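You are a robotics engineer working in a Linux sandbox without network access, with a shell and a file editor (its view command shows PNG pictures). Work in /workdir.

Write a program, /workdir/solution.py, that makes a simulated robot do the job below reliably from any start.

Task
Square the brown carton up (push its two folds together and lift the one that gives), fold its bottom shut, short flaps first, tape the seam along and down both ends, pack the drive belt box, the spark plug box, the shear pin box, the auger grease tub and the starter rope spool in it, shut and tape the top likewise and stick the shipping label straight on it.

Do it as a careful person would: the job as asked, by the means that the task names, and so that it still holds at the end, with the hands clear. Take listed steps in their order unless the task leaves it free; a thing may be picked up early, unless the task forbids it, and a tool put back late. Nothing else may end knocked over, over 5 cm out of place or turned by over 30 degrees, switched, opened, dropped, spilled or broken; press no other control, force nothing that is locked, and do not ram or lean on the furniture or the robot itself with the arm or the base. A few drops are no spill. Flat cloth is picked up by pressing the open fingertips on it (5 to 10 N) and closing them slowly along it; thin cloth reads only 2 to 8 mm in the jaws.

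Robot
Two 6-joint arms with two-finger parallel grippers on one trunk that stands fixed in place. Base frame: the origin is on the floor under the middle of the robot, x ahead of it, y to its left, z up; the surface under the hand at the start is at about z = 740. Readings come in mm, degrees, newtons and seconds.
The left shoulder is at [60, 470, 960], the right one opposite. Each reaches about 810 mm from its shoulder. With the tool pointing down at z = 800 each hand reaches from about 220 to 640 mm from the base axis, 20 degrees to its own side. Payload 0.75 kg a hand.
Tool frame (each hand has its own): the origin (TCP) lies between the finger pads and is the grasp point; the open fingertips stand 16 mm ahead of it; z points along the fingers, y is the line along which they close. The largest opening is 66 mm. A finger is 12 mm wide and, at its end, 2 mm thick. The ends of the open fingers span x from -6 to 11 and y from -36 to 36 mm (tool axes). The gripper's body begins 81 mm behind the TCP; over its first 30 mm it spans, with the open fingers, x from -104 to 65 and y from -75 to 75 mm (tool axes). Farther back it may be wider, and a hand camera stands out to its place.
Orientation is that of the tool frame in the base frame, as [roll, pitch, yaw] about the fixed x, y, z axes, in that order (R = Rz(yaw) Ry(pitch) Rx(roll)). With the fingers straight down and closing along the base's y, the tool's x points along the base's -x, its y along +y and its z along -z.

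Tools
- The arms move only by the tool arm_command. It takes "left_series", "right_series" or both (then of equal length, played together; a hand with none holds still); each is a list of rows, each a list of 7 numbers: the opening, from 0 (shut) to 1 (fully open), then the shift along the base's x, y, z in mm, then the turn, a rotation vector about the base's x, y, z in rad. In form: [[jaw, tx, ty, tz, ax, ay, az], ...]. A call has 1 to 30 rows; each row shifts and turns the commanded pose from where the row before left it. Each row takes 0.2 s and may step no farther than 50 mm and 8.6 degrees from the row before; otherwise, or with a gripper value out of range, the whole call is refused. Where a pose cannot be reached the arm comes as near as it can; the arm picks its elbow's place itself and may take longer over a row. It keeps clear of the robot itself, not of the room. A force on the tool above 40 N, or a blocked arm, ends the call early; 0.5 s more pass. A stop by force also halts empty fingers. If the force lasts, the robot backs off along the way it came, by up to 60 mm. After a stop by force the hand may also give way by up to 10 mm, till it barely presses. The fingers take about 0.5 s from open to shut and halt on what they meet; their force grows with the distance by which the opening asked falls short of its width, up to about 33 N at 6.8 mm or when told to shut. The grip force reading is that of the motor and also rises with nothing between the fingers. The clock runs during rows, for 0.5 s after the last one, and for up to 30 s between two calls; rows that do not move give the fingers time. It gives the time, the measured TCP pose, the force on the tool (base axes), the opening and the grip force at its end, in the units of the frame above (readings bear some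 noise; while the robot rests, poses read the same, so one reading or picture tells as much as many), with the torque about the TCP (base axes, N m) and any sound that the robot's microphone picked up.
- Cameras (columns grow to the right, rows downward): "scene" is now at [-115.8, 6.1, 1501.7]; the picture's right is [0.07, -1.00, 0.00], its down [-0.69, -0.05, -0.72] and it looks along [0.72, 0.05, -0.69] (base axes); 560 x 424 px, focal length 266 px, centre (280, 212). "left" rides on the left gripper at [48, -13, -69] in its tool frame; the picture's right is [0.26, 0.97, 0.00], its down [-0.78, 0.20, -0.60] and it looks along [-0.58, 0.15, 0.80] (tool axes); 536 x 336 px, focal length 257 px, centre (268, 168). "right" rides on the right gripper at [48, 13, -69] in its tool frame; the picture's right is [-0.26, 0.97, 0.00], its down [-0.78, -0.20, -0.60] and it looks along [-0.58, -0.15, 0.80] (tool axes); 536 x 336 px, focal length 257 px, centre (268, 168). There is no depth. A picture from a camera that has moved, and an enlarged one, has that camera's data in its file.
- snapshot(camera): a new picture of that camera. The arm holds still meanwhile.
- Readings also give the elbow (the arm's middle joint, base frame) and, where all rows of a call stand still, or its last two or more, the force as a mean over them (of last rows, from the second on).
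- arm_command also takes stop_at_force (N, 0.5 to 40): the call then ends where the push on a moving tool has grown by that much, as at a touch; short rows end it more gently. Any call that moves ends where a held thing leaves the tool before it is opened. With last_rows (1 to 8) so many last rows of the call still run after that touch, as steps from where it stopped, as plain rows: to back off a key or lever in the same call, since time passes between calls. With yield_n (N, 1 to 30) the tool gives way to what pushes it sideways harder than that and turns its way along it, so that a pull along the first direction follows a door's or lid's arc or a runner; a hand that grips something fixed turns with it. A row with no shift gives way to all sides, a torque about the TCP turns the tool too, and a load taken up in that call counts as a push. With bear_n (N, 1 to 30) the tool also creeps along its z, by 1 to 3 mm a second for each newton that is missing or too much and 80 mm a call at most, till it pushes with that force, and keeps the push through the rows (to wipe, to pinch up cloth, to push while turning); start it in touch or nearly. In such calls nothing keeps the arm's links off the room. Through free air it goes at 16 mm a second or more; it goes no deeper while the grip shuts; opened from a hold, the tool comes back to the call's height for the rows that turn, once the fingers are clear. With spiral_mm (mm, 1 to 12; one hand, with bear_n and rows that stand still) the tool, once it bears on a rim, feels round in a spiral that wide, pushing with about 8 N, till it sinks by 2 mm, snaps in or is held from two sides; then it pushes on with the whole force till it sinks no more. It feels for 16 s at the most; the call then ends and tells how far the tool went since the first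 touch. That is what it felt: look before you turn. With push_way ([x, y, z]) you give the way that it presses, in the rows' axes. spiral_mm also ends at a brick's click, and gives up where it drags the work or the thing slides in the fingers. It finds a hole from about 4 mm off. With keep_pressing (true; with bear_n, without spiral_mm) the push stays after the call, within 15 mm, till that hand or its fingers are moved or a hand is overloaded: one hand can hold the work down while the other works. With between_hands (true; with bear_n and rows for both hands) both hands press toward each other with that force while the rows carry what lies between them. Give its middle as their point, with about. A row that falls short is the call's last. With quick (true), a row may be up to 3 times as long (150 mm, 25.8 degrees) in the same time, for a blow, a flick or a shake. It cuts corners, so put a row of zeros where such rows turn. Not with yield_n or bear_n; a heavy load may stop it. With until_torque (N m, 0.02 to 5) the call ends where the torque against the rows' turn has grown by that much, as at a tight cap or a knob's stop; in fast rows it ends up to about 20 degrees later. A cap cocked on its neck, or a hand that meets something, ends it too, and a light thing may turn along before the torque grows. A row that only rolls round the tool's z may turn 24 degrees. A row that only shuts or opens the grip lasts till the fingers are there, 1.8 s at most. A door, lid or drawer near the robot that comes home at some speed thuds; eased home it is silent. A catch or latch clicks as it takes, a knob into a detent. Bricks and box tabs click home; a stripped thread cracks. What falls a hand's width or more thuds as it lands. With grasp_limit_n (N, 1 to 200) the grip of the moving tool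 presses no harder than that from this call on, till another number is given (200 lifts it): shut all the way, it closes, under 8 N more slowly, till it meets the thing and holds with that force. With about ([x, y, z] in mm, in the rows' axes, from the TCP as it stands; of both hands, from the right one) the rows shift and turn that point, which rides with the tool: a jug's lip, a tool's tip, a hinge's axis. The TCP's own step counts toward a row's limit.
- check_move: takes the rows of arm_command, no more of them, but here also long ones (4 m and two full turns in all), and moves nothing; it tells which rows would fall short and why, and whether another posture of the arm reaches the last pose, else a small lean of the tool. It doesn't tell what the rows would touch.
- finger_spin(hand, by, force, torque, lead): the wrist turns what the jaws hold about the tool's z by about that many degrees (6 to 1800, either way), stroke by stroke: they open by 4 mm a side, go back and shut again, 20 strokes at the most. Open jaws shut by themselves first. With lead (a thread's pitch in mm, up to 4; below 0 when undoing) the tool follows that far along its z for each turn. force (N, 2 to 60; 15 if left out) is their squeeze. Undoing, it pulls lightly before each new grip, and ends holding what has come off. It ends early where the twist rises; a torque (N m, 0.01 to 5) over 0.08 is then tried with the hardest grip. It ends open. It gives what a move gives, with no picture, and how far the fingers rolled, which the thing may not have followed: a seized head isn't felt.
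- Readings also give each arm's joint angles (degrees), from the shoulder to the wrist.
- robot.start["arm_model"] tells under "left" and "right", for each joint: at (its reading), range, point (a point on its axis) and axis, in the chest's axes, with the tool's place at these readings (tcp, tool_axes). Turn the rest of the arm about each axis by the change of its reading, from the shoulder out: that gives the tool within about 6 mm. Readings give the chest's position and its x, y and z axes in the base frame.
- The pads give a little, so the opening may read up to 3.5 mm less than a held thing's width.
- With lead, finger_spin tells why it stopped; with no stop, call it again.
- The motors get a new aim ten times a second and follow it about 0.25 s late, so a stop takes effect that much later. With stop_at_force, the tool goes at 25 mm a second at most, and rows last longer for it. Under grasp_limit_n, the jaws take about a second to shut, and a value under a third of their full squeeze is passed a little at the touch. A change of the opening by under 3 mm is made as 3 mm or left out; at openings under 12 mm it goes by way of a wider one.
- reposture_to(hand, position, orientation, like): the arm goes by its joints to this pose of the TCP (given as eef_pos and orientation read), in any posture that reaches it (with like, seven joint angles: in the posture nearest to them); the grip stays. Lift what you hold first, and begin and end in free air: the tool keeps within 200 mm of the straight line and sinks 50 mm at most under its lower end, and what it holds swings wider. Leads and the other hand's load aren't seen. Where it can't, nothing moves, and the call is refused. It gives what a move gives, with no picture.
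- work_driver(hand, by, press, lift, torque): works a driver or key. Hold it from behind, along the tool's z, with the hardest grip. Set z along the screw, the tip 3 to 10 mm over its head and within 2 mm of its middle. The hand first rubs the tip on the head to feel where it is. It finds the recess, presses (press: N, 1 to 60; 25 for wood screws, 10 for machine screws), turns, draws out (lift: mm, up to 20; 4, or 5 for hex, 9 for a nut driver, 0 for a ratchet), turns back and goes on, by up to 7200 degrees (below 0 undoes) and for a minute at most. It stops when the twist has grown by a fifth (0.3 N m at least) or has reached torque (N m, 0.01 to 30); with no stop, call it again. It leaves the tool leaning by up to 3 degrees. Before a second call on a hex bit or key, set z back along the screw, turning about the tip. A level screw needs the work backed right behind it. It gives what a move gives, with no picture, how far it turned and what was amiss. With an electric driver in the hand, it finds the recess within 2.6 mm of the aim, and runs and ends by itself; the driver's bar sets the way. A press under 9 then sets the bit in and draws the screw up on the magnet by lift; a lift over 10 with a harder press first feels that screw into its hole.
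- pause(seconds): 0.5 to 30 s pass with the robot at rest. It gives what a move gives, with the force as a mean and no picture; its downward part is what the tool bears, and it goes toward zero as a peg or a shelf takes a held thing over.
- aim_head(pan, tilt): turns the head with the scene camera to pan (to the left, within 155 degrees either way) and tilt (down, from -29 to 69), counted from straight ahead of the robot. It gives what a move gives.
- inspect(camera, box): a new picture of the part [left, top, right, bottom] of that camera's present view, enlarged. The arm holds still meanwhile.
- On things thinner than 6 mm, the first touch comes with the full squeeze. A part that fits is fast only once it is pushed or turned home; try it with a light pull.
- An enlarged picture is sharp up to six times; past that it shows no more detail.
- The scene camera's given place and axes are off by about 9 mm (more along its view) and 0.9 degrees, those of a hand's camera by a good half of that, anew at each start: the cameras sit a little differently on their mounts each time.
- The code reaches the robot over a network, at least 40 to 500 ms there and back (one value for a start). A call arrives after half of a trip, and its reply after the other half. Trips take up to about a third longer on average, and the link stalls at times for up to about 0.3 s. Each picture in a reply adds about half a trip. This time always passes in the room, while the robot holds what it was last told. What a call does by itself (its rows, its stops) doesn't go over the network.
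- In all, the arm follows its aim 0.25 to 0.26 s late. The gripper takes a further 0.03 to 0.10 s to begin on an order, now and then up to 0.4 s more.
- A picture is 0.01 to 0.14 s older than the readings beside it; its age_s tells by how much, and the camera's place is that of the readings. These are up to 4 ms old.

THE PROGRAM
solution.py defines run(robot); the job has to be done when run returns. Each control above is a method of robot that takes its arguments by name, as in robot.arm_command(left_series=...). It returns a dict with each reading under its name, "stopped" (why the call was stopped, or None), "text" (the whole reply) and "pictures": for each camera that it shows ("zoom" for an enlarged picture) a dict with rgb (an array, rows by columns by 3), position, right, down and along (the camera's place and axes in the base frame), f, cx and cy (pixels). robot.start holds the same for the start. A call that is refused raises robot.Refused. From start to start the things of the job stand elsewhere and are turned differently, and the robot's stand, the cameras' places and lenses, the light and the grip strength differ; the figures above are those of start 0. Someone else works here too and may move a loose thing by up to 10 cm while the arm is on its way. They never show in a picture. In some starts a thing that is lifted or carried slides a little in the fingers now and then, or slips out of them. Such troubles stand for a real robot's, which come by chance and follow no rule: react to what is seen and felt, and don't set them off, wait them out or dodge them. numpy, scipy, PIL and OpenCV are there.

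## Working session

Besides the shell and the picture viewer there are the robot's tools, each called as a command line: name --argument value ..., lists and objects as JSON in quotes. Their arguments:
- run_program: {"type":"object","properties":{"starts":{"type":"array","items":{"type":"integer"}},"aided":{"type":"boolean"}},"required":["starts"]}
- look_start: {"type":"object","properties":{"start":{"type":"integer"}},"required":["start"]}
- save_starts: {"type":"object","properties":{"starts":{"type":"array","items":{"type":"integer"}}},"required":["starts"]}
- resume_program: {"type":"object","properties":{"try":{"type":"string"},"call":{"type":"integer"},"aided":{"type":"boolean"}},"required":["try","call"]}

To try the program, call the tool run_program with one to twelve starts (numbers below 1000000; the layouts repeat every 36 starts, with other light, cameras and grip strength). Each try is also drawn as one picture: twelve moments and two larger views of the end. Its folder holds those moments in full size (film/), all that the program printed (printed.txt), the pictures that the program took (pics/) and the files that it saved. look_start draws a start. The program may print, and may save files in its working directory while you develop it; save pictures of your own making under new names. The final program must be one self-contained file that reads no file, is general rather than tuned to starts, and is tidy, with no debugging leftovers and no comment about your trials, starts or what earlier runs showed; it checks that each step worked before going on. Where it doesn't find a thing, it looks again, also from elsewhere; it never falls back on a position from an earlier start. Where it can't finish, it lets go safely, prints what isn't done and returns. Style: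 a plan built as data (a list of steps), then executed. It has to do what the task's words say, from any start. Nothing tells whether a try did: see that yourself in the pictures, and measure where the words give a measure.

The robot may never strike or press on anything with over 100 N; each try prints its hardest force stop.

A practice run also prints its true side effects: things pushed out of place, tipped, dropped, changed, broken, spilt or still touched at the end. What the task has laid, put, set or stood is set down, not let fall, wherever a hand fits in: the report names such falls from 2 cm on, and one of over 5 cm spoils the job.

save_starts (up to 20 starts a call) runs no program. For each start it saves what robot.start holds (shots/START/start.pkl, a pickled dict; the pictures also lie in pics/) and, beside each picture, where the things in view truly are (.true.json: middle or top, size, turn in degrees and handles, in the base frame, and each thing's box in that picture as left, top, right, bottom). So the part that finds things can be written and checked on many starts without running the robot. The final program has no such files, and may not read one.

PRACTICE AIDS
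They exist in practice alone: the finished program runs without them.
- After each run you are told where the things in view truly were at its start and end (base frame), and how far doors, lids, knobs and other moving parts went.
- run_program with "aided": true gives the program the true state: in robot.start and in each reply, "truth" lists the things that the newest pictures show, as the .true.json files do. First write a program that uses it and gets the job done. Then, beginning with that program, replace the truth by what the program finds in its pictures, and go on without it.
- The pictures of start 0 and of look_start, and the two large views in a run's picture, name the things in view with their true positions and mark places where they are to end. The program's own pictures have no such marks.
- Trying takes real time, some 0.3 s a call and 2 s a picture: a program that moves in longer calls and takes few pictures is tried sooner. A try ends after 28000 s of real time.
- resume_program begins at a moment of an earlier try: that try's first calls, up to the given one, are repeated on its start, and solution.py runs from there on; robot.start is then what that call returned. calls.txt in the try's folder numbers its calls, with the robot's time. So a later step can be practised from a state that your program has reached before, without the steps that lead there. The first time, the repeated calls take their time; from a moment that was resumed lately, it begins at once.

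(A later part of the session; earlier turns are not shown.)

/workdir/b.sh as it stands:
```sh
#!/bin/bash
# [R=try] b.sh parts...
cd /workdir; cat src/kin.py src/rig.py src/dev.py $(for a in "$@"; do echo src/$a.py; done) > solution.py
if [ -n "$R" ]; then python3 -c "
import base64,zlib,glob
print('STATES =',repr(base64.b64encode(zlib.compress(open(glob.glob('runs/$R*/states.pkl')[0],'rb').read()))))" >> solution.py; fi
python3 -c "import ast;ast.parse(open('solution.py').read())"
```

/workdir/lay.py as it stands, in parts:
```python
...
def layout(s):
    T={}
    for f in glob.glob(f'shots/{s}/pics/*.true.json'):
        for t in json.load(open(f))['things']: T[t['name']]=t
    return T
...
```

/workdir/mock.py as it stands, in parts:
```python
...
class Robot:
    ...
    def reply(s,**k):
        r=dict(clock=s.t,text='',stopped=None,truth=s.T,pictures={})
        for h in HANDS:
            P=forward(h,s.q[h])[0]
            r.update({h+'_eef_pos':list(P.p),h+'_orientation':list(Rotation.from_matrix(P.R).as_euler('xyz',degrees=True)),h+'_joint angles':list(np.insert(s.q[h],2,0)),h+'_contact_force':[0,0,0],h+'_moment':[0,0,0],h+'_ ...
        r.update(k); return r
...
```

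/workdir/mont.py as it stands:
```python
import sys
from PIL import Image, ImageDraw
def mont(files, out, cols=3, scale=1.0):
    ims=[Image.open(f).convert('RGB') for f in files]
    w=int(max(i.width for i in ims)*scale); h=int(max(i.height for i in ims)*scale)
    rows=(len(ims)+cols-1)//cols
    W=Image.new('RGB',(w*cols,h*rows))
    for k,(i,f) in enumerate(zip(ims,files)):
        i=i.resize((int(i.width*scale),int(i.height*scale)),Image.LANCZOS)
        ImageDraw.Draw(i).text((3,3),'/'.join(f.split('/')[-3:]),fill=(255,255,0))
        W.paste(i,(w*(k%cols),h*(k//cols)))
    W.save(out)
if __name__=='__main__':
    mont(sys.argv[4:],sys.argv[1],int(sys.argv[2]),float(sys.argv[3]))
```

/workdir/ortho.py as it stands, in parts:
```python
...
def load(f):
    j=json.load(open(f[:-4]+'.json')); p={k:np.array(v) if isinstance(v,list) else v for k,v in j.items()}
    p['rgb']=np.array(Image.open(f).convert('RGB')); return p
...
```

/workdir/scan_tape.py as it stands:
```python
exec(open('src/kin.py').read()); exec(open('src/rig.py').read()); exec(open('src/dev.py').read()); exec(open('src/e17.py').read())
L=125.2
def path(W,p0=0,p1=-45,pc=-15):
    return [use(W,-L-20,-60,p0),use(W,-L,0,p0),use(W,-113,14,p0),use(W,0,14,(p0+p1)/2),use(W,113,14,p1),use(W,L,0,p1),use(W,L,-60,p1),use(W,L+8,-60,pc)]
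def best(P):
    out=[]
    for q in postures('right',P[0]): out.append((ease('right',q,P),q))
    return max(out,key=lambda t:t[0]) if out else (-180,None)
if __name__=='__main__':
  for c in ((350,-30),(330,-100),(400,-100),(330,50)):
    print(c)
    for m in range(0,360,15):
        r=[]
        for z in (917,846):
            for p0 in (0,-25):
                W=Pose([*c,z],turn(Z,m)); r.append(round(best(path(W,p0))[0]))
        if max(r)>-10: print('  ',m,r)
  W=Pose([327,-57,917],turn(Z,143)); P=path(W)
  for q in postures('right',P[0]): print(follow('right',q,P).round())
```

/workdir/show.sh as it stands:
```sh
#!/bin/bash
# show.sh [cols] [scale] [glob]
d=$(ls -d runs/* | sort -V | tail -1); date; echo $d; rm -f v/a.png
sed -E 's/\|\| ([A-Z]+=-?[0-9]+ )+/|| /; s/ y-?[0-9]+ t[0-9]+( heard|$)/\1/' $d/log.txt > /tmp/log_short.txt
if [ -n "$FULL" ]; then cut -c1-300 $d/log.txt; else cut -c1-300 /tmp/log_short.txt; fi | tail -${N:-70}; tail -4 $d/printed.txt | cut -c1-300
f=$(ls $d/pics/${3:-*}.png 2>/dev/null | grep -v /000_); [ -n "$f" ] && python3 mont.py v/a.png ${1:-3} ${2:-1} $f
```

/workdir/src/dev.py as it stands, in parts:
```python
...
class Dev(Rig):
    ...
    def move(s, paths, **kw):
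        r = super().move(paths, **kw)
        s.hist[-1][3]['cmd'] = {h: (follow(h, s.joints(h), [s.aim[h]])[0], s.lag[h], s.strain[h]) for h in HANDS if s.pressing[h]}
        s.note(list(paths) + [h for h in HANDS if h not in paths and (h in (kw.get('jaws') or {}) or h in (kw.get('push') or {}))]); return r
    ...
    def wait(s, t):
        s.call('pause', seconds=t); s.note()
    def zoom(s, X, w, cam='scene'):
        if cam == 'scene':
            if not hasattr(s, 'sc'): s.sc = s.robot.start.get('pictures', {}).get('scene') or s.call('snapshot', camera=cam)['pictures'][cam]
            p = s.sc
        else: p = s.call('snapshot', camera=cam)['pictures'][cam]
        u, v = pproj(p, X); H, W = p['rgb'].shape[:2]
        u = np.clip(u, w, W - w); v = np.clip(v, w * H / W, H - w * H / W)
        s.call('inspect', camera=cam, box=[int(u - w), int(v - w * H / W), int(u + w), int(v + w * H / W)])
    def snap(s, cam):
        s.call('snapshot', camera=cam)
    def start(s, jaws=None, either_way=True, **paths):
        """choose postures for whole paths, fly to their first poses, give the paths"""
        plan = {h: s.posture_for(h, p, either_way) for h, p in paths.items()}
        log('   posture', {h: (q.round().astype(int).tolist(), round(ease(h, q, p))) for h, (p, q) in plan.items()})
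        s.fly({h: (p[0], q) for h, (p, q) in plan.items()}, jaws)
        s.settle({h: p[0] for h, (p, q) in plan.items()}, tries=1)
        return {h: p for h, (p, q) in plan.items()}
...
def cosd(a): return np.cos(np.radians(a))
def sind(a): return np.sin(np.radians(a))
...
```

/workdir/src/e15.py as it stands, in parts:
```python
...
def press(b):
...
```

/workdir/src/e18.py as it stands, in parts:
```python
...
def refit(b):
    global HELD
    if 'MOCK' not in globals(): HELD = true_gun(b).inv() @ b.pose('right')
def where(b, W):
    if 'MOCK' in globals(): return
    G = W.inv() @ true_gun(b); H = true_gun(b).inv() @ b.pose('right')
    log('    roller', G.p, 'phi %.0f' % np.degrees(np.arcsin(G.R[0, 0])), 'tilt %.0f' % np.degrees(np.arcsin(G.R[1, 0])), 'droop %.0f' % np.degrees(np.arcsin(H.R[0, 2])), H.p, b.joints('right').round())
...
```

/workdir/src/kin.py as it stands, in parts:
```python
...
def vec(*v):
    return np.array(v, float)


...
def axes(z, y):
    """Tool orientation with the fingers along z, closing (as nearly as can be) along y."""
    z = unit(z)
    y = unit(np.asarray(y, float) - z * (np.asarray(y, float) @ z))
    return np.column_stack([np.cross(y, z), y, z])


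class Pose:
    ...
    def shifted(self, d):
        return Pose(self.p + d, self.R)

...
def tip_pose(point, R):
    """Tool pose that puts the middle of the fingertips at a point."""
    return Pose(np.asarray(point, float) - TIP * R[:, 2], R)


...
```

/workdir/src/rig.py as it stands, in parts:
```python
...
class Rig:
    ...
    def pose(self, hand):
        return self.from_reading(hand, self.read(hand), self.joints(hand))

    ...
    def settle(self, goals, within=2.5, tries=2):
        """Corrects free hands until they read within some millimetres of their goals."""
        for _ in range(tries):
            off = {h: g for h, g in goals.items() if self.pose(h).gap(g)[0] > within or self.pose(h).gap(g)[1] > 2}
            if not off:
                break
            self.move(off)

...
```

run_program --starts '[22]' --aided true

```text
start 22: the program ran to its end; ended at 5 s after 7 calls; force stops 0; side effects: none; picture: runs/059_start22/film.png
truly, at the start (base frame, mm): drive belt box middle [562.0, 139.0, 753.0], turned -174.0 degrees; brown carton inside top [325.0, 70.0, 818.0], turned -90.0 degrees; spark plug box middle [374.0, 417.0, 752.0], turned 113.0 degrees; shear pin box middle [587.0, 270.0, 754.0], turned -155.0 degrees; auger grease tub middle [540.0, 34.0, 758.0], turned -16.0 degrees; starter rope spool middle [289.0, 379.0, 755.0], turned -103.0 degrees; shipping label middle [515.0, -275.0, 815.0], turned -90.0 degrees; brown carton back bottom flap middle [281.0, -80.0, 751.0], turned to 0.0 degrees (shut 90.0, open 0.0); brown carton back wall middle [370.0, -80.0, 751.0], turned to 178.0 degrees (shut 90.0, open 0.0); brown carton front bottom flap middle [281.0, 70.0, 742.0], turned to 0.0 degrees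 (shut 90.0, open 0.0); brown carton left bottom flap middle [285.0, 105.0, 748.0], turned to 0.0 degrees (shut 90.0, open 0.0); brown carton back top flap middle [459.0, -80.0, 751.0], turned to 0.0 degrees (shut 90.0, open 0.0); brown carton left wall middle [370.0, 105.0, 748.0], turned to 2.0 degrees (shut 90.0, open 0.0); brown carton front top flap middle [459.0, 70.0, 742.0], turned to 0.0 degrees (shut 90.0, open 0.0); brown carton left top flap middle [455.0, 105.0, 748.0], turned to 0.0 degrees (shut 90.0, open 0.0); label feeder middle [541.0, -275.0, 777.0], turned -90.0 degrees
truly, at the end (base frame, mm): drive belt box middle [562.0, 139.0, 753.0], turned -174.0 degrees; brown carton inside top [325.0, 70.0, 818.0], turned -90.0 degrees; spark plug box middle [374.0, 417.0, 752.0], turned 113.0 degrees; shear pin box middle [587.0, 270.0, 754.0], turned -155.0 degrees; auger grease tub middle [540.0, 34.0, 758.0], turned -16.0 degrees; starter rope spool middle [289.0, 379.0, 755.0], turned -103.0 degrees; shipping label middle [515.0, -275.0, 815.0], turned -90.0 degrees; red tape gun middle [374.0, -416.0, 769.0], turned 10.0 degrees; label feeder middle [541.0, -275.0, 777.0], turned -90.0 degrees; brown carton right bottom flap middle [285.0, -115.0, 744.0], turned to -0.0 degrees (shut 90.0, open 0.0); brown carton left bottom flap middle [285.0, 105.0, 748.0], turned to 0.0 degrees (shut 90.0, open 0.0); brown carton right wall middle [370.0, -115.0, 744.0], turned to 2.0 degrees (shut 90.0, open 0.0); brown carton left wall middle [370.0, 105.0, 748.0], turned to 2.0 degrees (shut 90.0, open 0.0); brown carton back bottom flap middle [281.0, -80.0, 751.0], turned to 0.0 degrees (shut 90.0, open 0.0); brown carton back wall middle [370.0, -80.0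, 751.0], turned to 178.0 degrees (shut 90.0, open 0.0); brown carton front bottom flap middle [281.0, 70.0, 742.0], turned to 0.0 degrees (shut 90.0, open 0.0)
truly, parts that move: brown carton back bottom flap turns from 90 (shut) to 0 (open) degrees: 0 at the start, 0 to 0 on the way, 0 at the end; brown carton back wall turns from 90 (shut) to 0 (open) degrees: 178 at the start, 178 to 178 on the way, 178 at the end; brown carton front bottom flap turns from 90 (shut) to 0 (open) degrees: 0 at the start, 0 to 0 on the way, 0 at the end; brown carton left bottom flap turns from 90 (shut) to 0 (open) degrees: 0 at the start, 0 to 0 on the way, 0 at the end; brown carton back top flap turns from 90 (shut) to 0 (open) degrees: 0 at the start, 0 to 0 on the way, 0 at the end; brown carton left wall turns from 90 (shut) to 0 (open) degrees: 2 at the start, 2 to 2 on the way, 2 at the end; brown carton front top flap turns from 90 (shut) to 0 (open) degrees: 0 at the start, 0 to 0 on the way, 0 at the end; brown carton left top flap turns from 90 (shut) to 0 (open) degrees: 0 at the start, 0 to 0 on the way, 0 at the end
```

```bash
cd /workdir && ./show.sh 2 1.3 '*zoom' >/dev/null
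```

```text
(no output)
```

View /workdir/v/a.png

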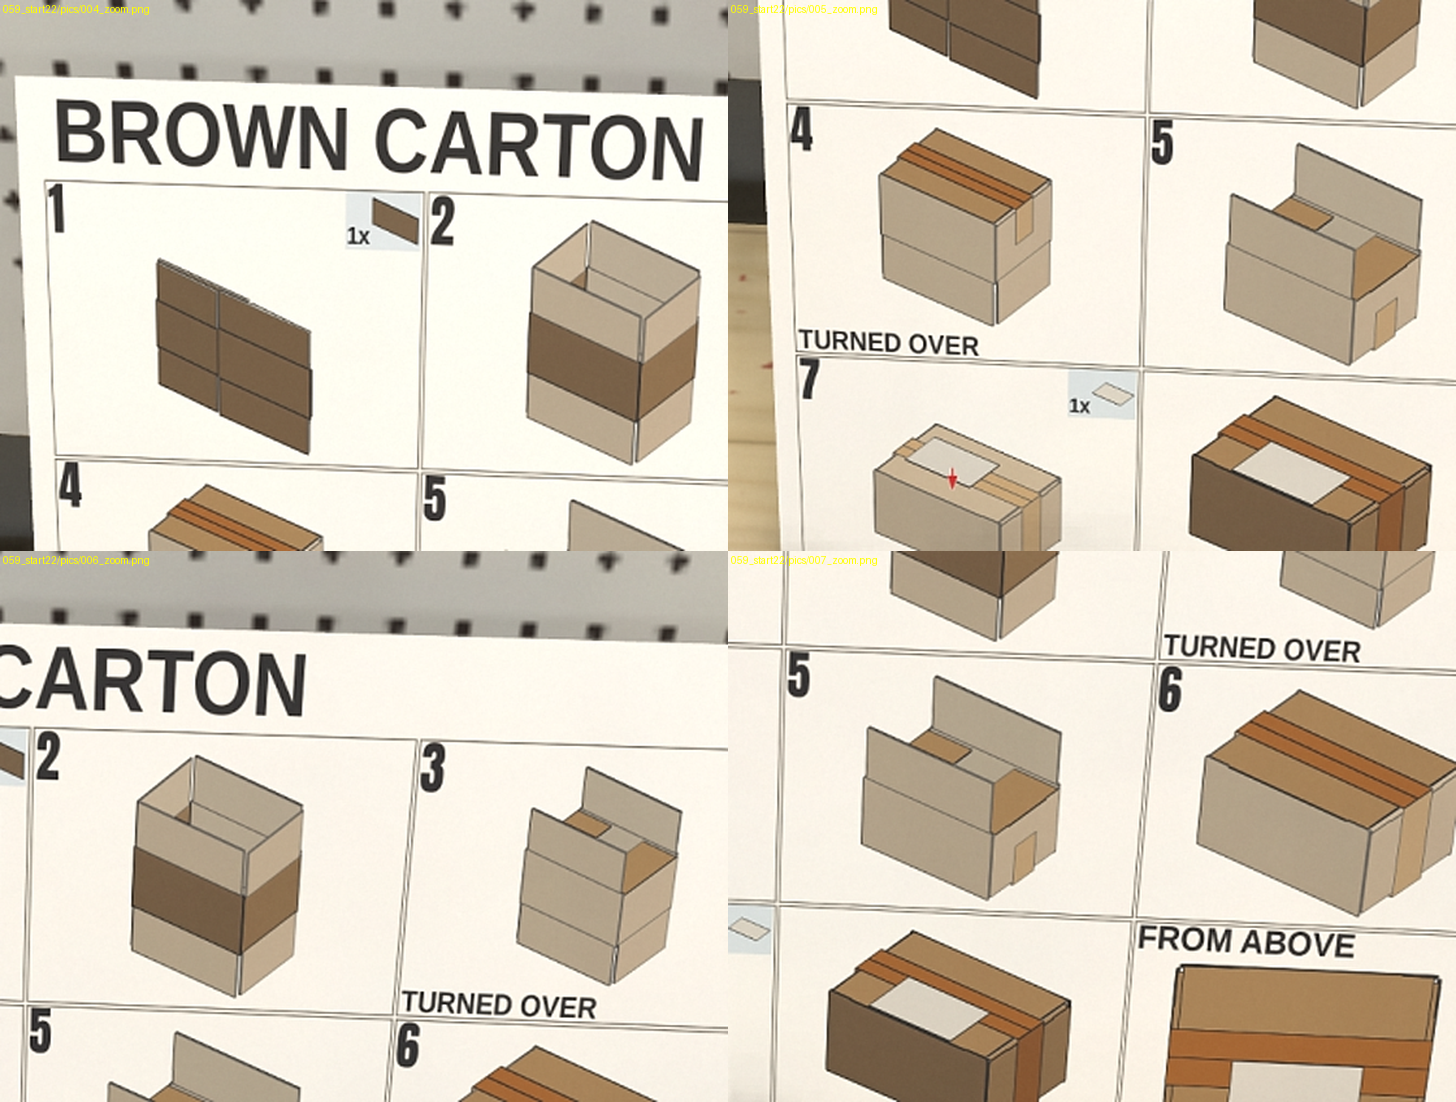

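```bash
cd /workdir && cat > src/e20.py <<'EOF'
def run(robot):
    b = Dev(robot); b.wait(0.5)
    if 'MOCK' in globals():
        b.start(either_way=False, right=[use(rim(b), 0, 100, -10, y=150)])
    W = rim(b); m = W.R[:, 0]; L = 125.2
    b.move({'left': b.pose('left').shifted(80 * Z - 30 * X + 60 * Y)})
    R = axes(W.R[:, 1] * sind(45) - Z * cosd(45), m)
    P = b.start(jaws={'left': 0}, left=[tip_pose(W @ vec(20, -55, 40), R), tip_pose(W @ vec(20, -55, 4), R)])['left']
    b.tag = 'left hold'; b.move({'left': P[1:]}, step=12, push={'left': -20 * Z}, rest=2)
    b.move({'right': [use(W, -100, 100, 0, y=60), use(W, -L - 40, 40, 30)]}, step=25)
    for phi, z0 in ((30, -55), (58, -40)):
        refit(b); b.tag = f'beside {phi}'
        b.move({'right': use(W, -L - 20, z0, phi)}, step=15); refit(b); b.settle({'right': use(W, -L - 20, z0, phi)}); where(b, W)
        b.tag = 'touch'; b.move({'right': use(W, -L, z0 + 6, phi)}, step=5, push={'right': 12 * m}, rest=2); where(b, W)
        for z in (-20, 5):
            b.tag = f'up {z}'; b.move({'right': use(W, -L, z, phi)}, step=4, push={'right': 12 * m}); where(b, W)
        b.tag = 'off'; b.move({'right': use(W, -L - 30, 30, phi)}, step=6); where(b, W)
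        b.zoom(W @ vec(-L, 0, 0), 46)
EOF
R=051 ./b.sh e11 e15 e17 e18 e20; python3 mock.py 22 2>&1 | tail -4
```

```text
    raise Stuck(f'the {hand} hand cannot reach {np.round(pose.p)}')
<run_path>.Stuck: the right hand cannot reach [ 579. -187. 1126.]

time 10 tags 2
```

resume_program --try "051_start22" --call 163 --aided true

```text
start 22: the program ran to its end; ended at 293 s after 22 calls; force stops 0; side effects: spares front bottom is still touched; spares gun is still touched; picture: runs/060_start22/film.png
truly, at the start (base frame, mm): drive belt box middle [562.0, 139.0, 753.0], turned -174.0 degrees; brown carton inside top [325.0, 70.0, 818.0], turned -90.0 degrees; spark plug box middle [374.0, 417.0, 752.0], turned 113.0 degrees; shear pin box middle [587.0, 270.0, 754.0], turned -155.0 degrees; auger grease tub middle [540.0, 34.0, 758.0], turned -16.0 degrees; starter rope spool middle [289.0, 379.0, 755.0], turned -103.0 degrees; shipping label middle [515.0, -275.0, 815.0], turned -90.0 degrees; brown carton back bottom flap middle [281.0, -80.0, 751.0], turned to 0.0 degrees (shut 90.0, open 0.0); brown carton back wall middle [370.0, -80.0, 751.0], turned to 178.0 degrees (shut 90.0, open 0.0); brown carton front bottom flap middle [281.0, 70.0, 742.0], turned to 0.0 degrees (shut 90.0, open 0.0); brown carton left bottom flap middle [285.0, 105.0, 748.0], turned to 0.0 degrees (shut 90.0, open 0.0); brown carton back top flap middle [459.0, -80.0, 751.0], turned to 0.0 degrees (shut 90.0, open 0.0); brown carton left wall middle [370.0, 105.0, 748.0], turned to 2.0 degrees (shut 90.0, open 0.0); brown carton front top flap middle [459.0, 70.0, 742.0], turned to 0.0 degrees (shut 90.0, open 0.0); brown carton left top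 flap middle [455.0, 105.0, 748.0], turned to 0.0 degrees (shut 90.0, open 0.0); label feeder middle [541.0, -275.0, 777.0], turned -90.0 degrees
truly, at the end (base frame, mm): brown carton middle [375.0, 5.0, 866.0], turned 143.0 degrees; drive belt box middle [562.0, 139.0, 753.0], turned -174.0 degrees; brown carton inside top [329.0, -56.0, 911.0], turned 143.0 degrees; spark plug box middle [374.0, 417.0, 752.0], turned 113.0 degrees; shear pin box middle [587.0, 270.0, 754.0], turned -155.0 degrees; auger grease tub middle [540.0, 34.0, 758.0], turned -16.0 degrees; starter rope spool middle [289.0, 379.0, 755.0], turned -103.0 degrees; shipping label middle [515.0, -275.0, 815.0], turned -90.0 degrees; brown carton front bottom flap middle [352.0, -25.0, 917.0], turned to 90.3 degrees (shut 90.0, open 0.0); brown carton right bottom flap middle [270.0, -12.0, 913.0], turned to 90.0 degrees (shut 90.0, open 0.0); red tape gun middle [573.0, -241.0, 974.0], turned 144.0 degrees; brown carton back bottom flap middle [305.0, -87.0, 917.0], turned to 89.6 degrees (shut 90.0, open 0.0); brown carton left bottom flap middle [388.0, -100.0, 913.0], turned to 90.0 degrees (shut 90.0, open 0.0); brown carton right wall middle [239.0, 11.0, 866.0], turned to 89.4 degrees (shut 90.0, open 0.0); brown carton back wall middle [283.0, -117.0, 866.0], turned to 90.6 degrees (shut 90.0, open 0.0); brown carton left wall middle [419.0, -123.0, 866.0], turned to 89.4 degrees (shut 90.0, open 0.0)
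truly, parts that move: brown carton back bottom flap turns from 90 (shut) to 0 (open) degrees: 0 at the start, 0 to 89.9 on the way, 89.6 at the end; brown carton back wall turns from 90 (shut) to 0 (open) degrees: 178 at the start, 90.6 to 178 on the way, 90.6 at the end; brown carton front bottom flap turns from 90 (shut) to 0 (open) degrees: 0 at the start, 0 to 90.3 on the way, 90.3 at the end; brown carton left bottom flap turns from 90 (shut) to 0 (open) degrees: 0 at the start, 0 to 90 on the way, 90 at the end; brown carton back top flap turns from 90 (shut) to 0 (open) degrees: 0 at the start, 0 to 0 on the way, 0 at the end; brown carton left wall turns from 90 (shut) to 0 (open) degrees: 2 at the start, 2 to 89.4 on the way, 89.4 at the end; brown carton front top flap turns from 90 (shut) to 0 (open) degrees: 0 at the start, 0 to 0 on the way, 0 at the end; brown carton left top flap turns from 90 (shut) to 0 (open) degrees: 0 at the start, 0 to 0 on the way, -0 at the end
```

```bash
cd /workdir && ./show.sh 2 1 '*zoom'
```

```text
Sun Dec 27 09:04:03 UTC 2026
runs/060_start22
state of 255.8
#0 t256 start || car 375 5 866 y143 t90 gun 236 -178 1178
#1 t258 start
#2 t259 start |l 493 -52 1010 e 3 -2 3 F 6 -6 -1 w0 || car 375 5 866 y143 t90 gun 236 -178 1178
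   posture {'left': ([43, 35, 68, 46, 77, -95], 33)}
#4 t263 start |l 354 11 964 e 2 2 -4 F -6 4 -2 w0 || car 375 5 866 y143 t90 gun 236 -179 1178
#5 t264 start |l 353 10 966 e 1 0 -2 F -5 4 0 w0
#6 t266 left hold |l 348 7 924 e -4 -2 -7 F 4 -4 27 w0
#7 t270 left hold |r 574 -227 1105 e 4 -2 -10 F -9 -2 -8 w22 || car 375 5 866 y143 t90 gun 553 -226 1046
#8 t272 beside 30 |r 553 -212 1014 e -1 0 -5 F 8 2 -4 w22 || car 375 5 866 y143 t90 gun 537 -210 955
#9 t272 beside 30 |r 552 -213 1017 e 0 1 0 F 9 2 -4 w22 || car 375 5 866 y143 t90 gun 536 -211 959
    roller [-145.    -0.9  -55.1] phi 30 tilt -0 droop 52 [-199.    33.4   -7.7] [ 13.  28.  70.  47.  70. -42.]
#10 t274 touch |r 530 -192 1025 e -6 10 2 F 10 0 -4 w22 || car 375 5 866 y143 t90 gun 517 -192 966
    roller [-126.4   -2.4  -56.8] phi 25 tilt 0 droop 52 [-199.5   34.4   -8. ] [ 16.  25.  74.  46.  69. -42.]
#11 t277 up -20 |r 530 -191 1052 e -6 11 0 F 3 -1 -8 w22 || car 375 5 866 y143 t90 gun 517 -192 992
    roller [-127.4   -1.2  -31.7] phi 25 tilt 0 droop 52 [-200.4   34.    -8.3] [ 16.  25.  69.  45.  73. -38.]
#12 t279 up 5 |r 530 -190 1081 e -6 12 4 F 1 -2 -7 w22 || car 375 5 866 y143 t90 gun 517 -190 1021
    roller [-125.3   -3.4   -1.8] phi 25 tilt 0 droop 52 [-200.2   34.4   -8.9] [ 16.  24.  64.  44.  76. -34.]
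#13 t281 off |r 562 -220 1107 e 2 0 5 F -10 -2 -8 w22 || car 375 5 866 y143 t90 gun 545 -220 1047
    roller [-161.5    0.9   28.5] phi 28 tilt -0 droop 51 [-201.2   34.4  -10.2] [ 12.  30.  50.  44.  84. -29.]
#16 t284 beside 58 |r 598 -248 953 e -4 0 -1 F -10 0 -4 w22 || car 375 5 866 y143 t90 gun 558 -231 910
#17 t285 beside 58 |r 602 -247 952 e 0 1 0 F -10 -1 -4 w22 || car 375 5 866 y143 t90 gun 562 -230 909
    roller [-144.5   -0.9  -39.2] phi 58 tilt -0 droop 52 [-199.4   36.4  -10.5] [  4.  55.  44.  65.  92. -32.]
#18 t287 touch |r 583 -231 952 e -3 5 -6 F 15 -4 -4 w22 || car 375 5 866 y143 t90 gun 547 -216 907 heard: rip
    roller [-126.7   -1.   -51.2] phi 54 tilt 1 droop 52 [-198.6   36.2   -9.3] [  6.  51.  53.  65.  89. -36.]
#19 t288 up -20 |r 582 -228 964 e -4 8 -8 F 5 -3 -9 w23 || car 375 5 866 y143 t90 gun 546 -214 918
    roller [-126.    -0.1  -44.5] phi 53 tilt 1 droop 51 [-198.7   37.    -9.8] [  7.  50.  52.  65.  90. -34.]
#20 t290 up 5 |r 583 -227 990 e -3 9 -7 F 6 -2 -7 w23 || car 375 5 866 y143 t90 gun 547 -214 943 heard: rip
    roller [-127.1   -1.8  -20.4] phi 52 tilt 1 droop 52 [-198.9   36.1  -10.7] [  7.  49.  48.  65.  92. -30.]
#21 t293 off |r 612 -254 1021 e 2 0 -1 F -9 0 -5 w23 || car 375 5 866 y143 t90 gun 573 -241 974
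    roller [-164.     2.5   10.6] phi 52 tilt 1 droop 51 [-200.9   36.9  -12.6] [  4.  60.  22.  66. 100. -16.]
```

View /workdir/v/a.png

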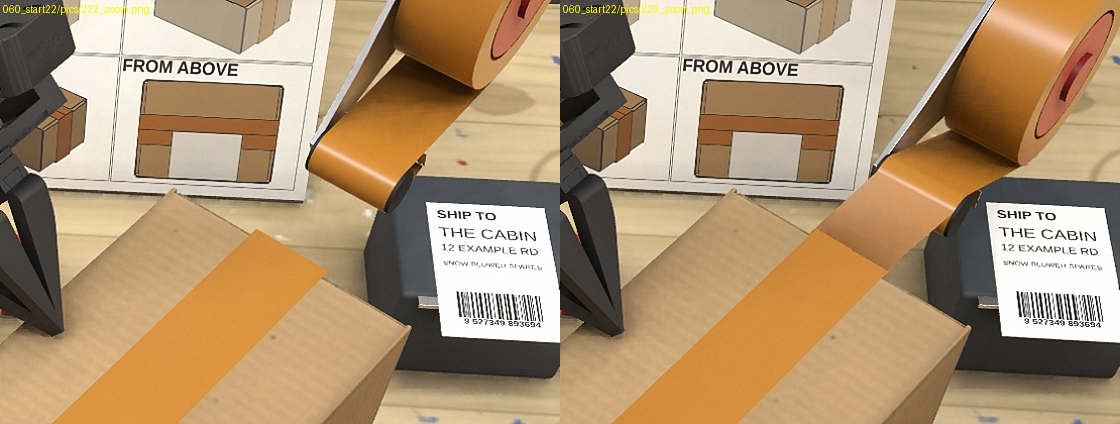

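```bash
cd /workdir && cat > src/e20.py <<'EOF'
def run(robot):
    b = Dev(robot); b.wait(0.5)
    if 'MOCK' in globals():
        press(b); b.start(either_way=False, right=[use(rim(b), -175, 50, 0), use(rim(b), -125, -60, 0), use(rim(b), 0, 14, -10)])
    W = rim(b); m = W.R[:, 0]; L = 125.2
    refit(b); b.tag = 'over'
    b.move({'right': use(W, -104, 35, 34)}, step=15); refit(b); b.settle({'right': use(W, -104, 35, 34)}); where(b, W)
    x = -104
    b.move({'right': use(W, x, 13, 36)}, step=5, push={'right': -9 * Z}); where(b, W)
    for phi in (36, 32, 28, 24, 20, 16, 12, 8, 4):
        x = -104 if x > -96 else -84
        b.tag = f'phi {phi}'; b.move({'right': use(W, x, 13, phi)}, step=5, push={'right': -9 * Z}); where(b, W)
        if 'rip' in str(b.reply.get('heard')) and 'rip' in b.reply['text']: break
    b.snap('left')
    b.tag = 'lift'; b.move({'right': use(W, -69, 35, 0)}, step=8)
    for F in (0, 2, 4, 6, 8):
        b.tag = f'static {F}'; b.move({'right': use(W, -69, 13.5, 0)}, step=5, push={'right': -F * Z}, rest=1); where(b, W)
    b.tag = 'lift'; b.move({'right': [use(W, -69, 30, 0), use(W, -20, 30, 0)]}, step=8)
    b.tag = 'down'; b.move({'right': use(W, -24, 13.5, 0)}, step=5, push={'right': -8 * Z}, rest=1); where(b, W)
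    b.tag = 'backward'; b.move({'right': use(W, -55, 13.5, 0)}, step=5, push={'right': -8 * Z}, rest=1); where(b, W)
    b.snap('left')
EOF
R=048 ./b.sh e11 e15 e17 e18 e20; python3 mock.py 22 2>&1 | tail -4
```

```text
time 47 tags 20
```

resume_program --try "048_start22" --call 117 --aided true

```text
start 22: the program ran to its end; ended at 209 s after 16 calls; force stops 0; side effects: spares front bottom is still touched; spares gun is still touched; picture: runs/061_start22/film.png
truly, at the start (base frame, mm): drive belt box middle [562.0, 139.0, 753.0], turned -174.0 degrees; brown carton inside top [325.0, 70.0, 818.0], turned -90.0 degrees; spark plug box middle [374.0, 417.0, 752.0], turned 113.0 degrees; shear pin box middle [587.0, 270.0, 754.0], turned -155.0 degrees; auger grease tub middle [540.0, 34.0, 758.0], turned -16.0 degrees; starter rope spool middle [289.0, 379.0, 755.0], turned -103.0 degrees; shipping label middle [515.0, -275.0, 815.0], turned -90.0 degrees; brown carton back bottom flap middle [281.0, -80.0, 751.0], turned to 0.0 degrees (shut 90.0, open 0.0); brown carton back wall middle [370.0, -80.0, 751.0], turned to 178.0 degrees (shut 90.0, open 0.0); brown carton front bottom flap middle [281.0, 70.0, 742.0], turned to 0.0 degrees (shut 90.0, open 0.0); brown carton left bottom flap middle [285.0, 105.0, 748.0], turned to 0.0 degrees (shut 90.0, open 0.0); brown carton back top flap middle [459.0, -80.0, 751.0], turned to 0.0 degrees (shut 90.0, open 0.0); brown carton left wall middle [370.0, 105.0, 748.0], turned to 2.0 degrees (shut 90.0, open 0.0); brown carton front top flap middle [459.0, 70.0, 742.0], turned to 0.0 degrees (shut 90.0, open 0.0); brown carton left top flap middle [455.0, 105.0, 748.0], turned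 to 0.0 degrees (shut 90.0, open 0.0); label feeder middle [541.0, -275.0, 777.0], turned -90.0 degrees
truly, at the end (base frame, mm): brown carton middle [375.0, 5.0, 866.0], turned 143.0 degrees; drive belt box middle [562.0, 139.0, 753.0], turned -174.0 degrees; brown carton inside top [330.0, -56.0, 911.0], turned 143.0 degrees; spark plug box middle [374.0, 417.0, 752.0], turned 113.0 degrees; starter rope spool middle [289.0, 379.0, 755.0], turned -103.0 degrees; shipping label middle [515.0, -275.0, 815.0], turned -90.0 degrees; brown carton right bottom flap middle [270.0, -12.0, 913.0], turned to 90.2 degrees (shut 90.0, open 0.0); brown carton front bottom flap middle [353.0, -25.0, 917.0], turned to 90.3 degrees (shut 90.0, open 0.0); brown carton back bottom flap middle [306.0, -87.0, 917.0], turned to 90.3 degrees (shut 90.0, open 0.0); red tape gun middle [406.0, -118.0, 1065.0], turned 158.0 degrees; brown carton right wall middle [239.0, 11.0, 866.0], turned to 89.4 degrees (shut 90.0, open 0.0); brown carton back wall middle [283.0, -117.0, 866.0], turned to 90.6 degrees (shut 90.0, open 0.0); brown carton right top flap middle [239.0, 11.0, 781.0], turned to -0.0 degrees (shut 90.0, open 0.0); brown carton left wall middle [419.0, -123.0, 866.0], turned to 89.4 degrees (shut 90.0, open 0.0); brown carton back top flap middle [283.0, -117.0, 778.0], turned to 0.1 degrees (shut 90.0, open 0.0); label feeder middle [541.0, -275.0, 777.0], turned -90.0 degrees
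truly, parts that move: brown carton back bottom flap turns from 90 (shut) to 0 (open) degrees: 0 at the start, 0 to 90.3 on the way, 90.3 at the end; brown carton back wall turns from 90 (shut) to 0 (open) degrees: 178 at the start, 90.6 to 178 on the way, 90.6 at the end; brown carton front bottom flap turns from 90 (shut) to 0 (open) degrees: 0 at the start, 0 to 90.3 on the way, 90.3 at the end; brown carton left bottom flap turns from 90 (shut) to 0 (open) degrees: 0 at the start, 0 to 90.1 on the way, 90.1 at the end; brown carton back top flap turns from 90 (shut) to 0 (open) degrees: 0 at the start, 0 to 0.1 on the way, 0.1 at the end; brown carton left wall turns from 90 (shut) to 0 (open) degrees: 2 at the start, 2 to 89.4 on the way, 89.4 at the end; brown carton front top flap turns from 90 (shut) to 0 (open) degrees: 0 at the start, 0 to 0 on the way, 0 at the end; brown carton left top flap turns from 90 (shut) to 0 (open) degrees: 0 at the start, 0 to 0 on the way, 0 at the end
```

```bash
cd /workdir && ./show.sh 2 1 '*left'
```

```text
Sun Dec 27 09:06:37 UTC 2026
runs/061_start22
state of 184.0
#0 t185 start || car 375 5 866 y143 t90 gun 510 -191 1085
#1 t186 start || car 375 5 866 y143 t90 gun 510 -191 1085
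#2 t188 over |r 527 -199 1102 e -1 -4 3 F -8 -2 -7 w22 || car 375 5 866 y143 t90 gun 508 -195 1047
#3 t188 over |r 526 -193 1096 e -2 1 0 F -7 -1 -7 w22 || car 375 5 866 y143 t90 gun 507 -190 1041
    roller [-102.3   -0.2   35.6] phi 34 tilt -0 droop 52 [-196.9   34.    -9.1] [ 15.  24.  63.  48.  79. -30.]
#4 t190 over |r 532 -198 1060 e 0 -1 -9 F 2 0 3 w22 || car 375 5 866 y143 t90 gun 508 -192 1008 heard: rip
    roller [-96.5  -0.3  14.4] phi 39 tilt 0 droop 51 [-196.3   34.8   -8.7] [ 14.  26.  67.  50.  77. -32.]
#5 t192 phi 36 |r 516 -185 1057 e 0 0 -12 F 9 2 1 w22 || car 375 5 866 y143 t90 gun 492 -178 1005 heard: rip
    roller [-73.3  -1.3  14.7] phi 41 tilt 0 droop 51 [-196.2   34.2   -7.8] [ 16.  24.  71.  50.  74. -32.]
#7 t196 lift |r 417 -108 1147 e 1 3 -2 F 1 0 -6 w22 || car 375 5 866 y143 t90 gun 425 -126 1087
#8 t198 static 0 |r 416 -112 1132 e 0 -1 4 F 5 5 1 w22 || car 375 5 866 y143 t90 gun 425 -130 1071
    roller [-69.6   1.   13.6] phi 1 tilt 0 droop 50 [-201.8   31.6   -9.1] [ 43.   4.  80.   6.  57. -12.]
#9 t199 static 2 |r 416 -113 1131 e -1 -2 4 F -1 -2 2 w22 || car 375 5 866 y143 t90 gun 423 -130 1071
    roller [-64.8   2.1  14.9] phi 2 tilt 0 droop 51 [-200.9   31.9   -8.7] [ 43.   4.  80.   6.  57. -11.]
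#10 t200 static 4 |r 415 -113 1131 e -1 -2 4 F 0 -1 5 w22 || car 375 5 866 y143 t90 gun 423 -130 1071
    roller [-65.9   1.6  14.4] phi 2 tilt -0 droop 51 [-201.    32.    -9.1] [ 43.   4.  80.   6.  57. -11.]
#11 t201 static 6 |r 416 -113 1131 e 0 -2 3 F 3 2 12 w22 || car 375 5 866 y143 t90 gun 424 -130 1070
    roller [-66.7   0.9  13.4] phi 2 tilt -0 droop 51 [-201.6   32.    -8.9] [ 43.   4.  80.   7.  57. -11.]
#12 t202 static 8 |r 416 -113 1130 e 0 -2 3 F 0 -2 10 w22 || car 375 5 866 y143 t90 gun 423 -131 1070
    roller [-65.1   4.9  14. ] phi 2 tilt 1 droop 50 [-201.1   31.8   -8.7] [ 43.   4.  80.   6.  57. -11.]
#13 t205 lift |r 377 -81 1145 e 0 1 1 F 4 5 -1 w22 || car 375 5 866 y143 t90 gun 386 -99 1085
#14 t206 down |r 382 -85 1130 e 1 -1 2 F 4 2 13 w22 || car 375 5 866 y143 t90 gun 387 -104 1069 heard: rip
    roller [-18.6   8.2  13.6] phi 3 tilt 2 droop 49 [-201.8   32.    -9.2] [50.  4. 81.  2. 57. -3.]
#15 t209 backward |r 402 -102 1126 e -3 0 -2 F -5 -2 1 w23 || car 375 5 866 y143 t90 gun 406 -118 1065 heard: rip
    roller [-33.2   5.4  13.6] phi 7 tilt 1 droop 50 [-200.6   31.1   -8.5] [45.  4. 80.  6. 58. -8.]
```

```bash
cd /workdir && cat mock.py lay.py scan2.py | head -150; sed -n 1,40p src/xbody.py
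```

```text
"""kinematic dry run: python3 mock.py START ; prints slack / clearances for each tag"""
import sys,pickle,os,runpy,traceback
import numpy as np
from scipy.spatial import cKDTree
from scipy.spatial.transform import Rotation
from lay import layout
exec(open('/workdir/src/kin.py').read())
def box(x,y,z,d=10):
    g=[np.linspace(a,b,max(2,int((b-a)/d)+1)) for a,b in (x,y,z)]
    return np.stack(np.meshgrid(*g),-1).reshape(-1,3)
def cyl(r,z0,z1): return np.array([[r*np.cos(a),r*np.sin(a),z] for a in np.arange(0,6.28,.4) for z in np.arange(z0,z1,12)])
BODY=np.r_[box((-28,28),(-75,75),(-111,-81)),box((-104,-28),(-22,22),(-111,-83)),box((36,65),(-22,22),(-105,-62)),cyl(36,-235,-111)]
def cloud(h,q,w):
    P,e,wr=forward(h,q)
    f=[[sx*(6+.42*min(d,60)),sy*(w/2+t*(2+.445*min(d,70))),16-d] for d in range(15,97,10) for sx in(-1,1) for sy in(-1,1) for t in (0,1)]
    a=unit(wr-e); R=axes(a,Z+.01)
    return np.r_[P@np.array(f),P@BODY,Pose(e,R)@cyl(28,0,290)]
class Robot:
    class Refused(Exception): pass
    def __init__(s,k):
        s.start=pickle.load(open(f'/workdir/shots/{k}/start.pkl','rb')); s.T=list(layout(k).values()); s.start['truth']=s.T
        s.q={h:np.delete(s.start[h+'_joint angles'],2) for h in HANDS}; s.w={h:66 for h in HANDS}; s.t=0; s.stat={}; s.dev=None
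        s.start.update(s.reply(),pictures=s.start['pictures'])
    def reply(s,**k):
        r=dict(clock=s.t,text='',stopped=None,truth=s.T,pictures={})
        for h in HANDS:
            P=forward(h,s.q[h])[0]
            r.update({h+'_eef_pos':list(P.p),h+'_orientation':list(Rotation.from_matrix(P.R).as_euler('xyz',degrees=True)),h+'_joint angles':list(np.insert(s.q[h],2,0)),h+'_contact_force':[0,0,0],h+'_moment':[0,0,0],h+'_width':s.w[h],h+'_finger_force':0})
        r.update(k); return r
    def check(s,hs):
        f=sys._getframe()
        while f and not hasattr(f.f_locals.get('s',None),'tag'): f=f.f_back
        tag=f.f_locals['s'].tag if f else '?'
        C={h:cloud(h,s.q[h],s.w[h]) for h in HANDS}; st=s.stat.setdefault(tag,{})
        def low(k,v): st[k]=min(st.get(k,1e9),v)
        low('mutual',cKDTree(C['left']).query(C['right'])[0].min())
        for h in hs:
            c=C[h]; low(h[0]+'.slack',slack(s.q[h])); low(h[0]+'.q4',abs(s.q[h][4])); low(h[0]+'.table',c[32:,2].min()-740+30*0)
            low(h[0]+'.stand',np.hypot(np.maximum(c[:,0]-193,0),np.maximum(c[:,2]-833,0)).min())
    def arm_command(s,**k):
        hs=[h for h in HANDS if h+'_series' in k]; n=len(k[hs[0]+'_series']); assert 0<n<=30
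        for i in range(n):
            for h in hs:
                r=k[h+'_series'][i]; P=forward(h,s.q[h])[0]; assert np.linalg.norm(r[1:4])<=50 and np.linalg.norm(r[4:])<=.1501
                q=follow(h,s.q[h],[Pose(P.p+r[1:4],from_rotvec(r[4:])@P.R)]); s.w[h]=66*r[0]
                if q is not None: s.q[h]=q[0]
            s.check(hs); s.t+=.2
        s.t+=.8; return s.reply()
    def reposture_to(s,hand,position,orientation,like):
        s.q[hand]=follow(hand,np.delete(like,2),[Pose(position,Rotation.from_euler('xyz',orientation,degrees=True).as_matrix())])[0]; s.t+=3; return s.reply()
    def pause(s,seconds): s.t+=seconds; return s.reply()
    def snapshot(s,camera): return s.reply(pictures={camera:s.start['pictures'][camera]})
    def inspect(s,camera,box): return s.reply(pictures={'zoom':s.start['pictures'][camera]})
    def aim_head(s,**k): return s.reply()
if __name__=='__main__':
    r=Robot(int(sys.argv[1])); os.makedirs('/tmp/mock',exist_ok=True); os.chdir('/tmp/mock'); open('log.txt','w').close()
    g=runpy.run_path('/workdir/solution.py'); g['run'].__globals__['COMPLIANCE'][:]=0; g['run'].__globals__['FRICTION'][:]=0; g['run'].__globals__['MOCK']=True
    try: g['run'](r)
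    except Exception: print(''.join(traceback.format_exc().splitlines(True)[-12:]))
    lim={'mutual':40,'slack':15,'q4':22,'table':15,'stand':25}
    for t,st in r.stat.items():
        bad={k:round(v) for k,v in st.items() if v<lim[k.split('.')[-1]]}
        if bad: print(t,bad)
    print('time',round(r.t),'tags',len(r.stat))
import json,glob,numpy as np,cv2
def layout(s):
    T={}
    for f in glob.glob(f'shots/{s}/pics/*.true.json'):
        for t in json.load(open(f))['things']: T[t['name']]=t
    return T
def rect(c,yaw,a,b,off=(0,0)):
    y=np.radians(yaw); u=np.array([np.cos(y),np.sin(y)]); v=np.array([-u[1],u[0]])
    c=np.array(c[:2])+u*off[0]+v*off[1]
    return np.array([c+i*u*a/2+j*v*b/2 for i,j in((1,1),(1,-1),(-1,-1),(-1,1))])
if __name__=='__main__':
    k=.2; W,H=int(1250*k),int(700*k); out=np.full((H*6,W*6,3),255,np.uint8)
    for s in range(36):
        T=layout(s); im=np.full((H,W,3),255,np.uint8)
        px=lambda P:np.int32(np.c_[(600-P[:,1])*k,(820-P[:,0])*k]*16)
        cv2.line(im,(0,int(635*k)),(W,int(635*k)),(0,0,0)); cv2.line(im,(int(600*k),0),(int(600*k),H),(220,220,220))
        if 'brown carton' not in T and 'brown carton inside' in T:
            t=T['brown carton inside']; y=np.radians(t['yaw']); T['brown carton']=dict(centre=[t['top'][0]-45*np.sin(y),t['top'][1]+45*np.cos(y)],yaw=t['yaw'])
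        for n,t in T.items():
            if n=='brown carton': P=rect(t['centre'],t['yaw'],370,253,(75,0)); c=(60,110,170); cv2.polylines(im,[px(rect(t['centre'],t['yaw'],220,101))],1,c,1,16,4)
            elif 'carton' in n: continue
            elif n=='shipping label': P=rect(t['centre'],t['yaw'],120,140,(0,13)); c=(0,0,0)
            elif n=='label feeder': continue
            else: P=rect(t['centre'],t['yaw'],*t['size'][:2]); c=(0,0,255) if 'gun' in n else (0,150,0)
            cv2.polylines(im,[px(P)],1,c,1,16,4)
        cv2.putText(im,str(s),(2,12),0,.45,(255,0,0)); cv2.rectangle(im,(0,0),(W,H),(150,150,150))
        out[s//6*H:s//6*H+H,s%6*W:s%6*W+W]=im
    cv2.imwrite('v/a.png',out)
exec(open('scan_tape.py').read().split("if __name__")[0])
def path(W,pm,p1=-45,pc=-15):
    return [use(W,-L-20,-60,0),use(W,-L,0,0),use(W,-113,14,0),use(W,-50,14,pm),use(W,30,14,pm),use(W,113,14,p1),use(W,L,0,p1),use(W,L,-60,p1),use(W,L+8,-60,pc)]
for flip in (0,1):
  print('flip',flip)
  for c in ((350,-30),(330,-100),(400,-100),(420,-30),(300,-30),(330,50),(400,50)):
    o=''
    for m in range(90,200,10):
        r=[]
        for z in (917,846):
            W=Pose([*c,z],turn(Z,m))
            r.append(max(round(best([p.turned(p.R[:,2],180*flip,p.p) for p in path(W,pm)])[0]) for pm in (0,-20,-40)))
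        o+=f' {m}:{max(-99,min(r))}'
    print(c,o)

import pickle, time
np.set_printoptions(precision=1, suppress=True, linewidth=200)
def log(*a):
    with open('log.txt', 'a') as f: print(*a, file=f)
def proj(p, X):
    d = np.array(X, float) - p['position']
    z = d @ p['along']
    return p['cx'] + p['f'] * (d @ p['right']) / z, p['cy'] + p['f'] * (d @ p['down']) / z
def short(name):
    return ''.join(w[0] for w in name.split()[2:]).upper()
class B:
    def __init__(s, robot, cmd=None, jaw=None):
        s.r = robot; s.last = robot.start; s.n = 0
        s.cmd = {h: s.pose(h) for h in HANDS} if cmd is None else cmd
        s.jaw = jaw or {h: (s.last[h + '_width'] / 66 if s.last[h + '_finger_force'] < 3 else 0.0) for h in HANDS}
        s.jaw = {h: min(1.0, max(0.0, v)) for h, v in s.jaw.items()}
        s.T = {}; s.hist = []
        s.note('start')
    def pose(s, h):
        return Pose(s.last[h + '_eef_pos'], Rotation.from_euler('xyz', s.last[h + '_orientation'], degrees=True).as_matrix())
    def q(s, h):
        return np.delete(s.last[h + '_joint angles'], 2)
    def call(s, name, **kw):
        s.last = {**s.last, 'stopped': None, 'pictures': {}, **getattr(s.r, name)(**kw)}; s.n += 1
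        return s.last
    def note(s, tag, hs=()):
        for t in s.last.get('truth', []): s.T[t['name']] = t
        s.hist.append(dict(n=s.n, tag=tag, cmd={h: (s.cmd[h].p, s.cmd[h].R) for h in HANDS}, jaw=dict(s.jaw), r={k: v for k, v in s.last.items() if k != 'pictures'}))
        pickle.dump(s.hist, open('hist.pkl', 'wb'))
        o = f"#{s.n} t={s.last['clock']} {tag}"
        for h in hs:
            m = s.pose(h); c = s.cmd[h]
            o += f" | {h[0]} p{m.p} e{m.p - c.p} {c.gap(m)[1]:.1f}d F{np.array(s.last[h + '_contact_force'])} w{s.last[h + '_width']}"
        if s.last.get('stopped'): o += ' STOP ' + str(s.last['stopped'])[11:75]
        tr = s.last.get('truth', [])
        o += ' || ' + ' '.join(f"{short(t['name'])}={t['now']:.1f}" for t in sorted(tr, key=lambda t: t['name']) if 'now' in t and abs(t['now']) > 1 and short(t['name']) != 'BW')
        for t in tr:
            if t['name'] in ('brown carton', 'red tape gun'): o += f" {t['name'].split()[-1]}{[int(v) for v in t['centre']]}y{t['yaw']:.0f}t{t['tilt']}"
        for l in s.last['text'].split('\n'):
```

View /workdir/start0/pics/000_scene.png

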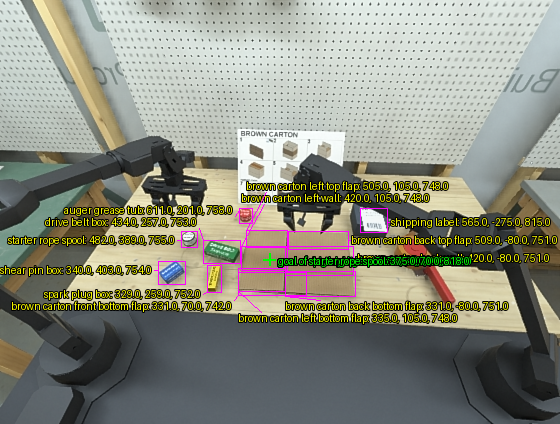

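```bash
cd /workdir && python3 lay.py && python3 - <<'EOF'
import json,glob,numpy as np
from lay import layout
j=json.load(open(sorted(glob.glob('runs/056_start22/pics/*scene.json'))[-1])); print(j)
for s in range(36):
    T=layout(s); l=T.get('shipping label'); g=T.get('red tape gun'); 
    print(s, 'label',l and (l['centre'][:2],l['yaw']), 'gun', g and (g['centre'][:2],g['yaw']), end=' | ' if s%2==0 else '\n')
EOF
```

```text
{'position': [-134.5, 6.3, 1478.2], 'right': [0.0874, -0.9962, 0.0], 'down': [-0.8647, -0.0759, -0.4965], 'along': [0.4946, 0.0435, -0.868], 'f': 229.3, 'cx': 280.0, 'cy': 212.0, 'age_s': 0.033}
0 label ([565.0, -275.0], -90.0) gun None | 1 label ([565.0, -375.0], -90.0) gun None
2 label ([514.0, -250.0], -78.0) gun None | 3 label ([451.0, -316.0], -80.0) gun None
4 label ([609.0, -373.0], -105.0) gun ([374.0, -477.0], 1.0) | 5 label ([436.0, -360.0], -99.0) gun None
6 label ([515.0, -325.0], -90.0) gun None | 7 label ([517.0, -362.0], -72.0) gun None
8 label ([612.0, -409.0], -101.0) gun None | 9 label ([584.0, -224.0], -113.0) gun None
10 label ([571.0, -274.0], -98.0) gun None | 11 label ([703.0, -266.0], -95.0) gun None
12 label ([565.0, -325.0], -90.0) gun None | 13 label ([618.0, -436.0], -71.0) gun None
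14 label ([565.0, -325.0], -90.0) gun None | 15 label ([587.0, -446.0], -110.0) gun ([365.0, -426.0], 9.0)
16 label ([580.0, -445.0], -74.0) gun None | 17 label ([653.0, -327.0], -82.0) gun ([436.0, -359.0], 6.0)
18 label ([567.0, -380.0], -88.0) gun None | 19 label ([553.0, -369.0], -92.0) gun None
20 label ([501.0, -301.0], -103.0) gun None | 21 label ([565.0, -312.0], -91.0) gun None
22 label ([515.0, -275.0], -90.0) gun None | 23 label ([508.0, -327.0], -126.0) gun None
24 label ([515.0, -275.0], -90.0) gun None | 25 label ([581.0, -237.0], -72.0) gun None
26 label ([645.0, -336.0], -121.0) gun None | 27 label ([559.0, -314.0], -66.0) gun None
28 label ([474.0, -314.0], -86.0) gun None | 29 label ([551.0, -354.0], -100.0) gun None
30 label ([615.0, -375.0], -90.0) gun None | 31 label ([508.0, -265.0], -77.0) gun None
32 label ([460.0, -314.0], -80.0) gun None | 33 label ([570.0, -353.0], -92.0) gun None
34 label ([610.0, -383.0], -80.0) gun None | 35 label ([565.0, -425.0], -90.0) gun None
```

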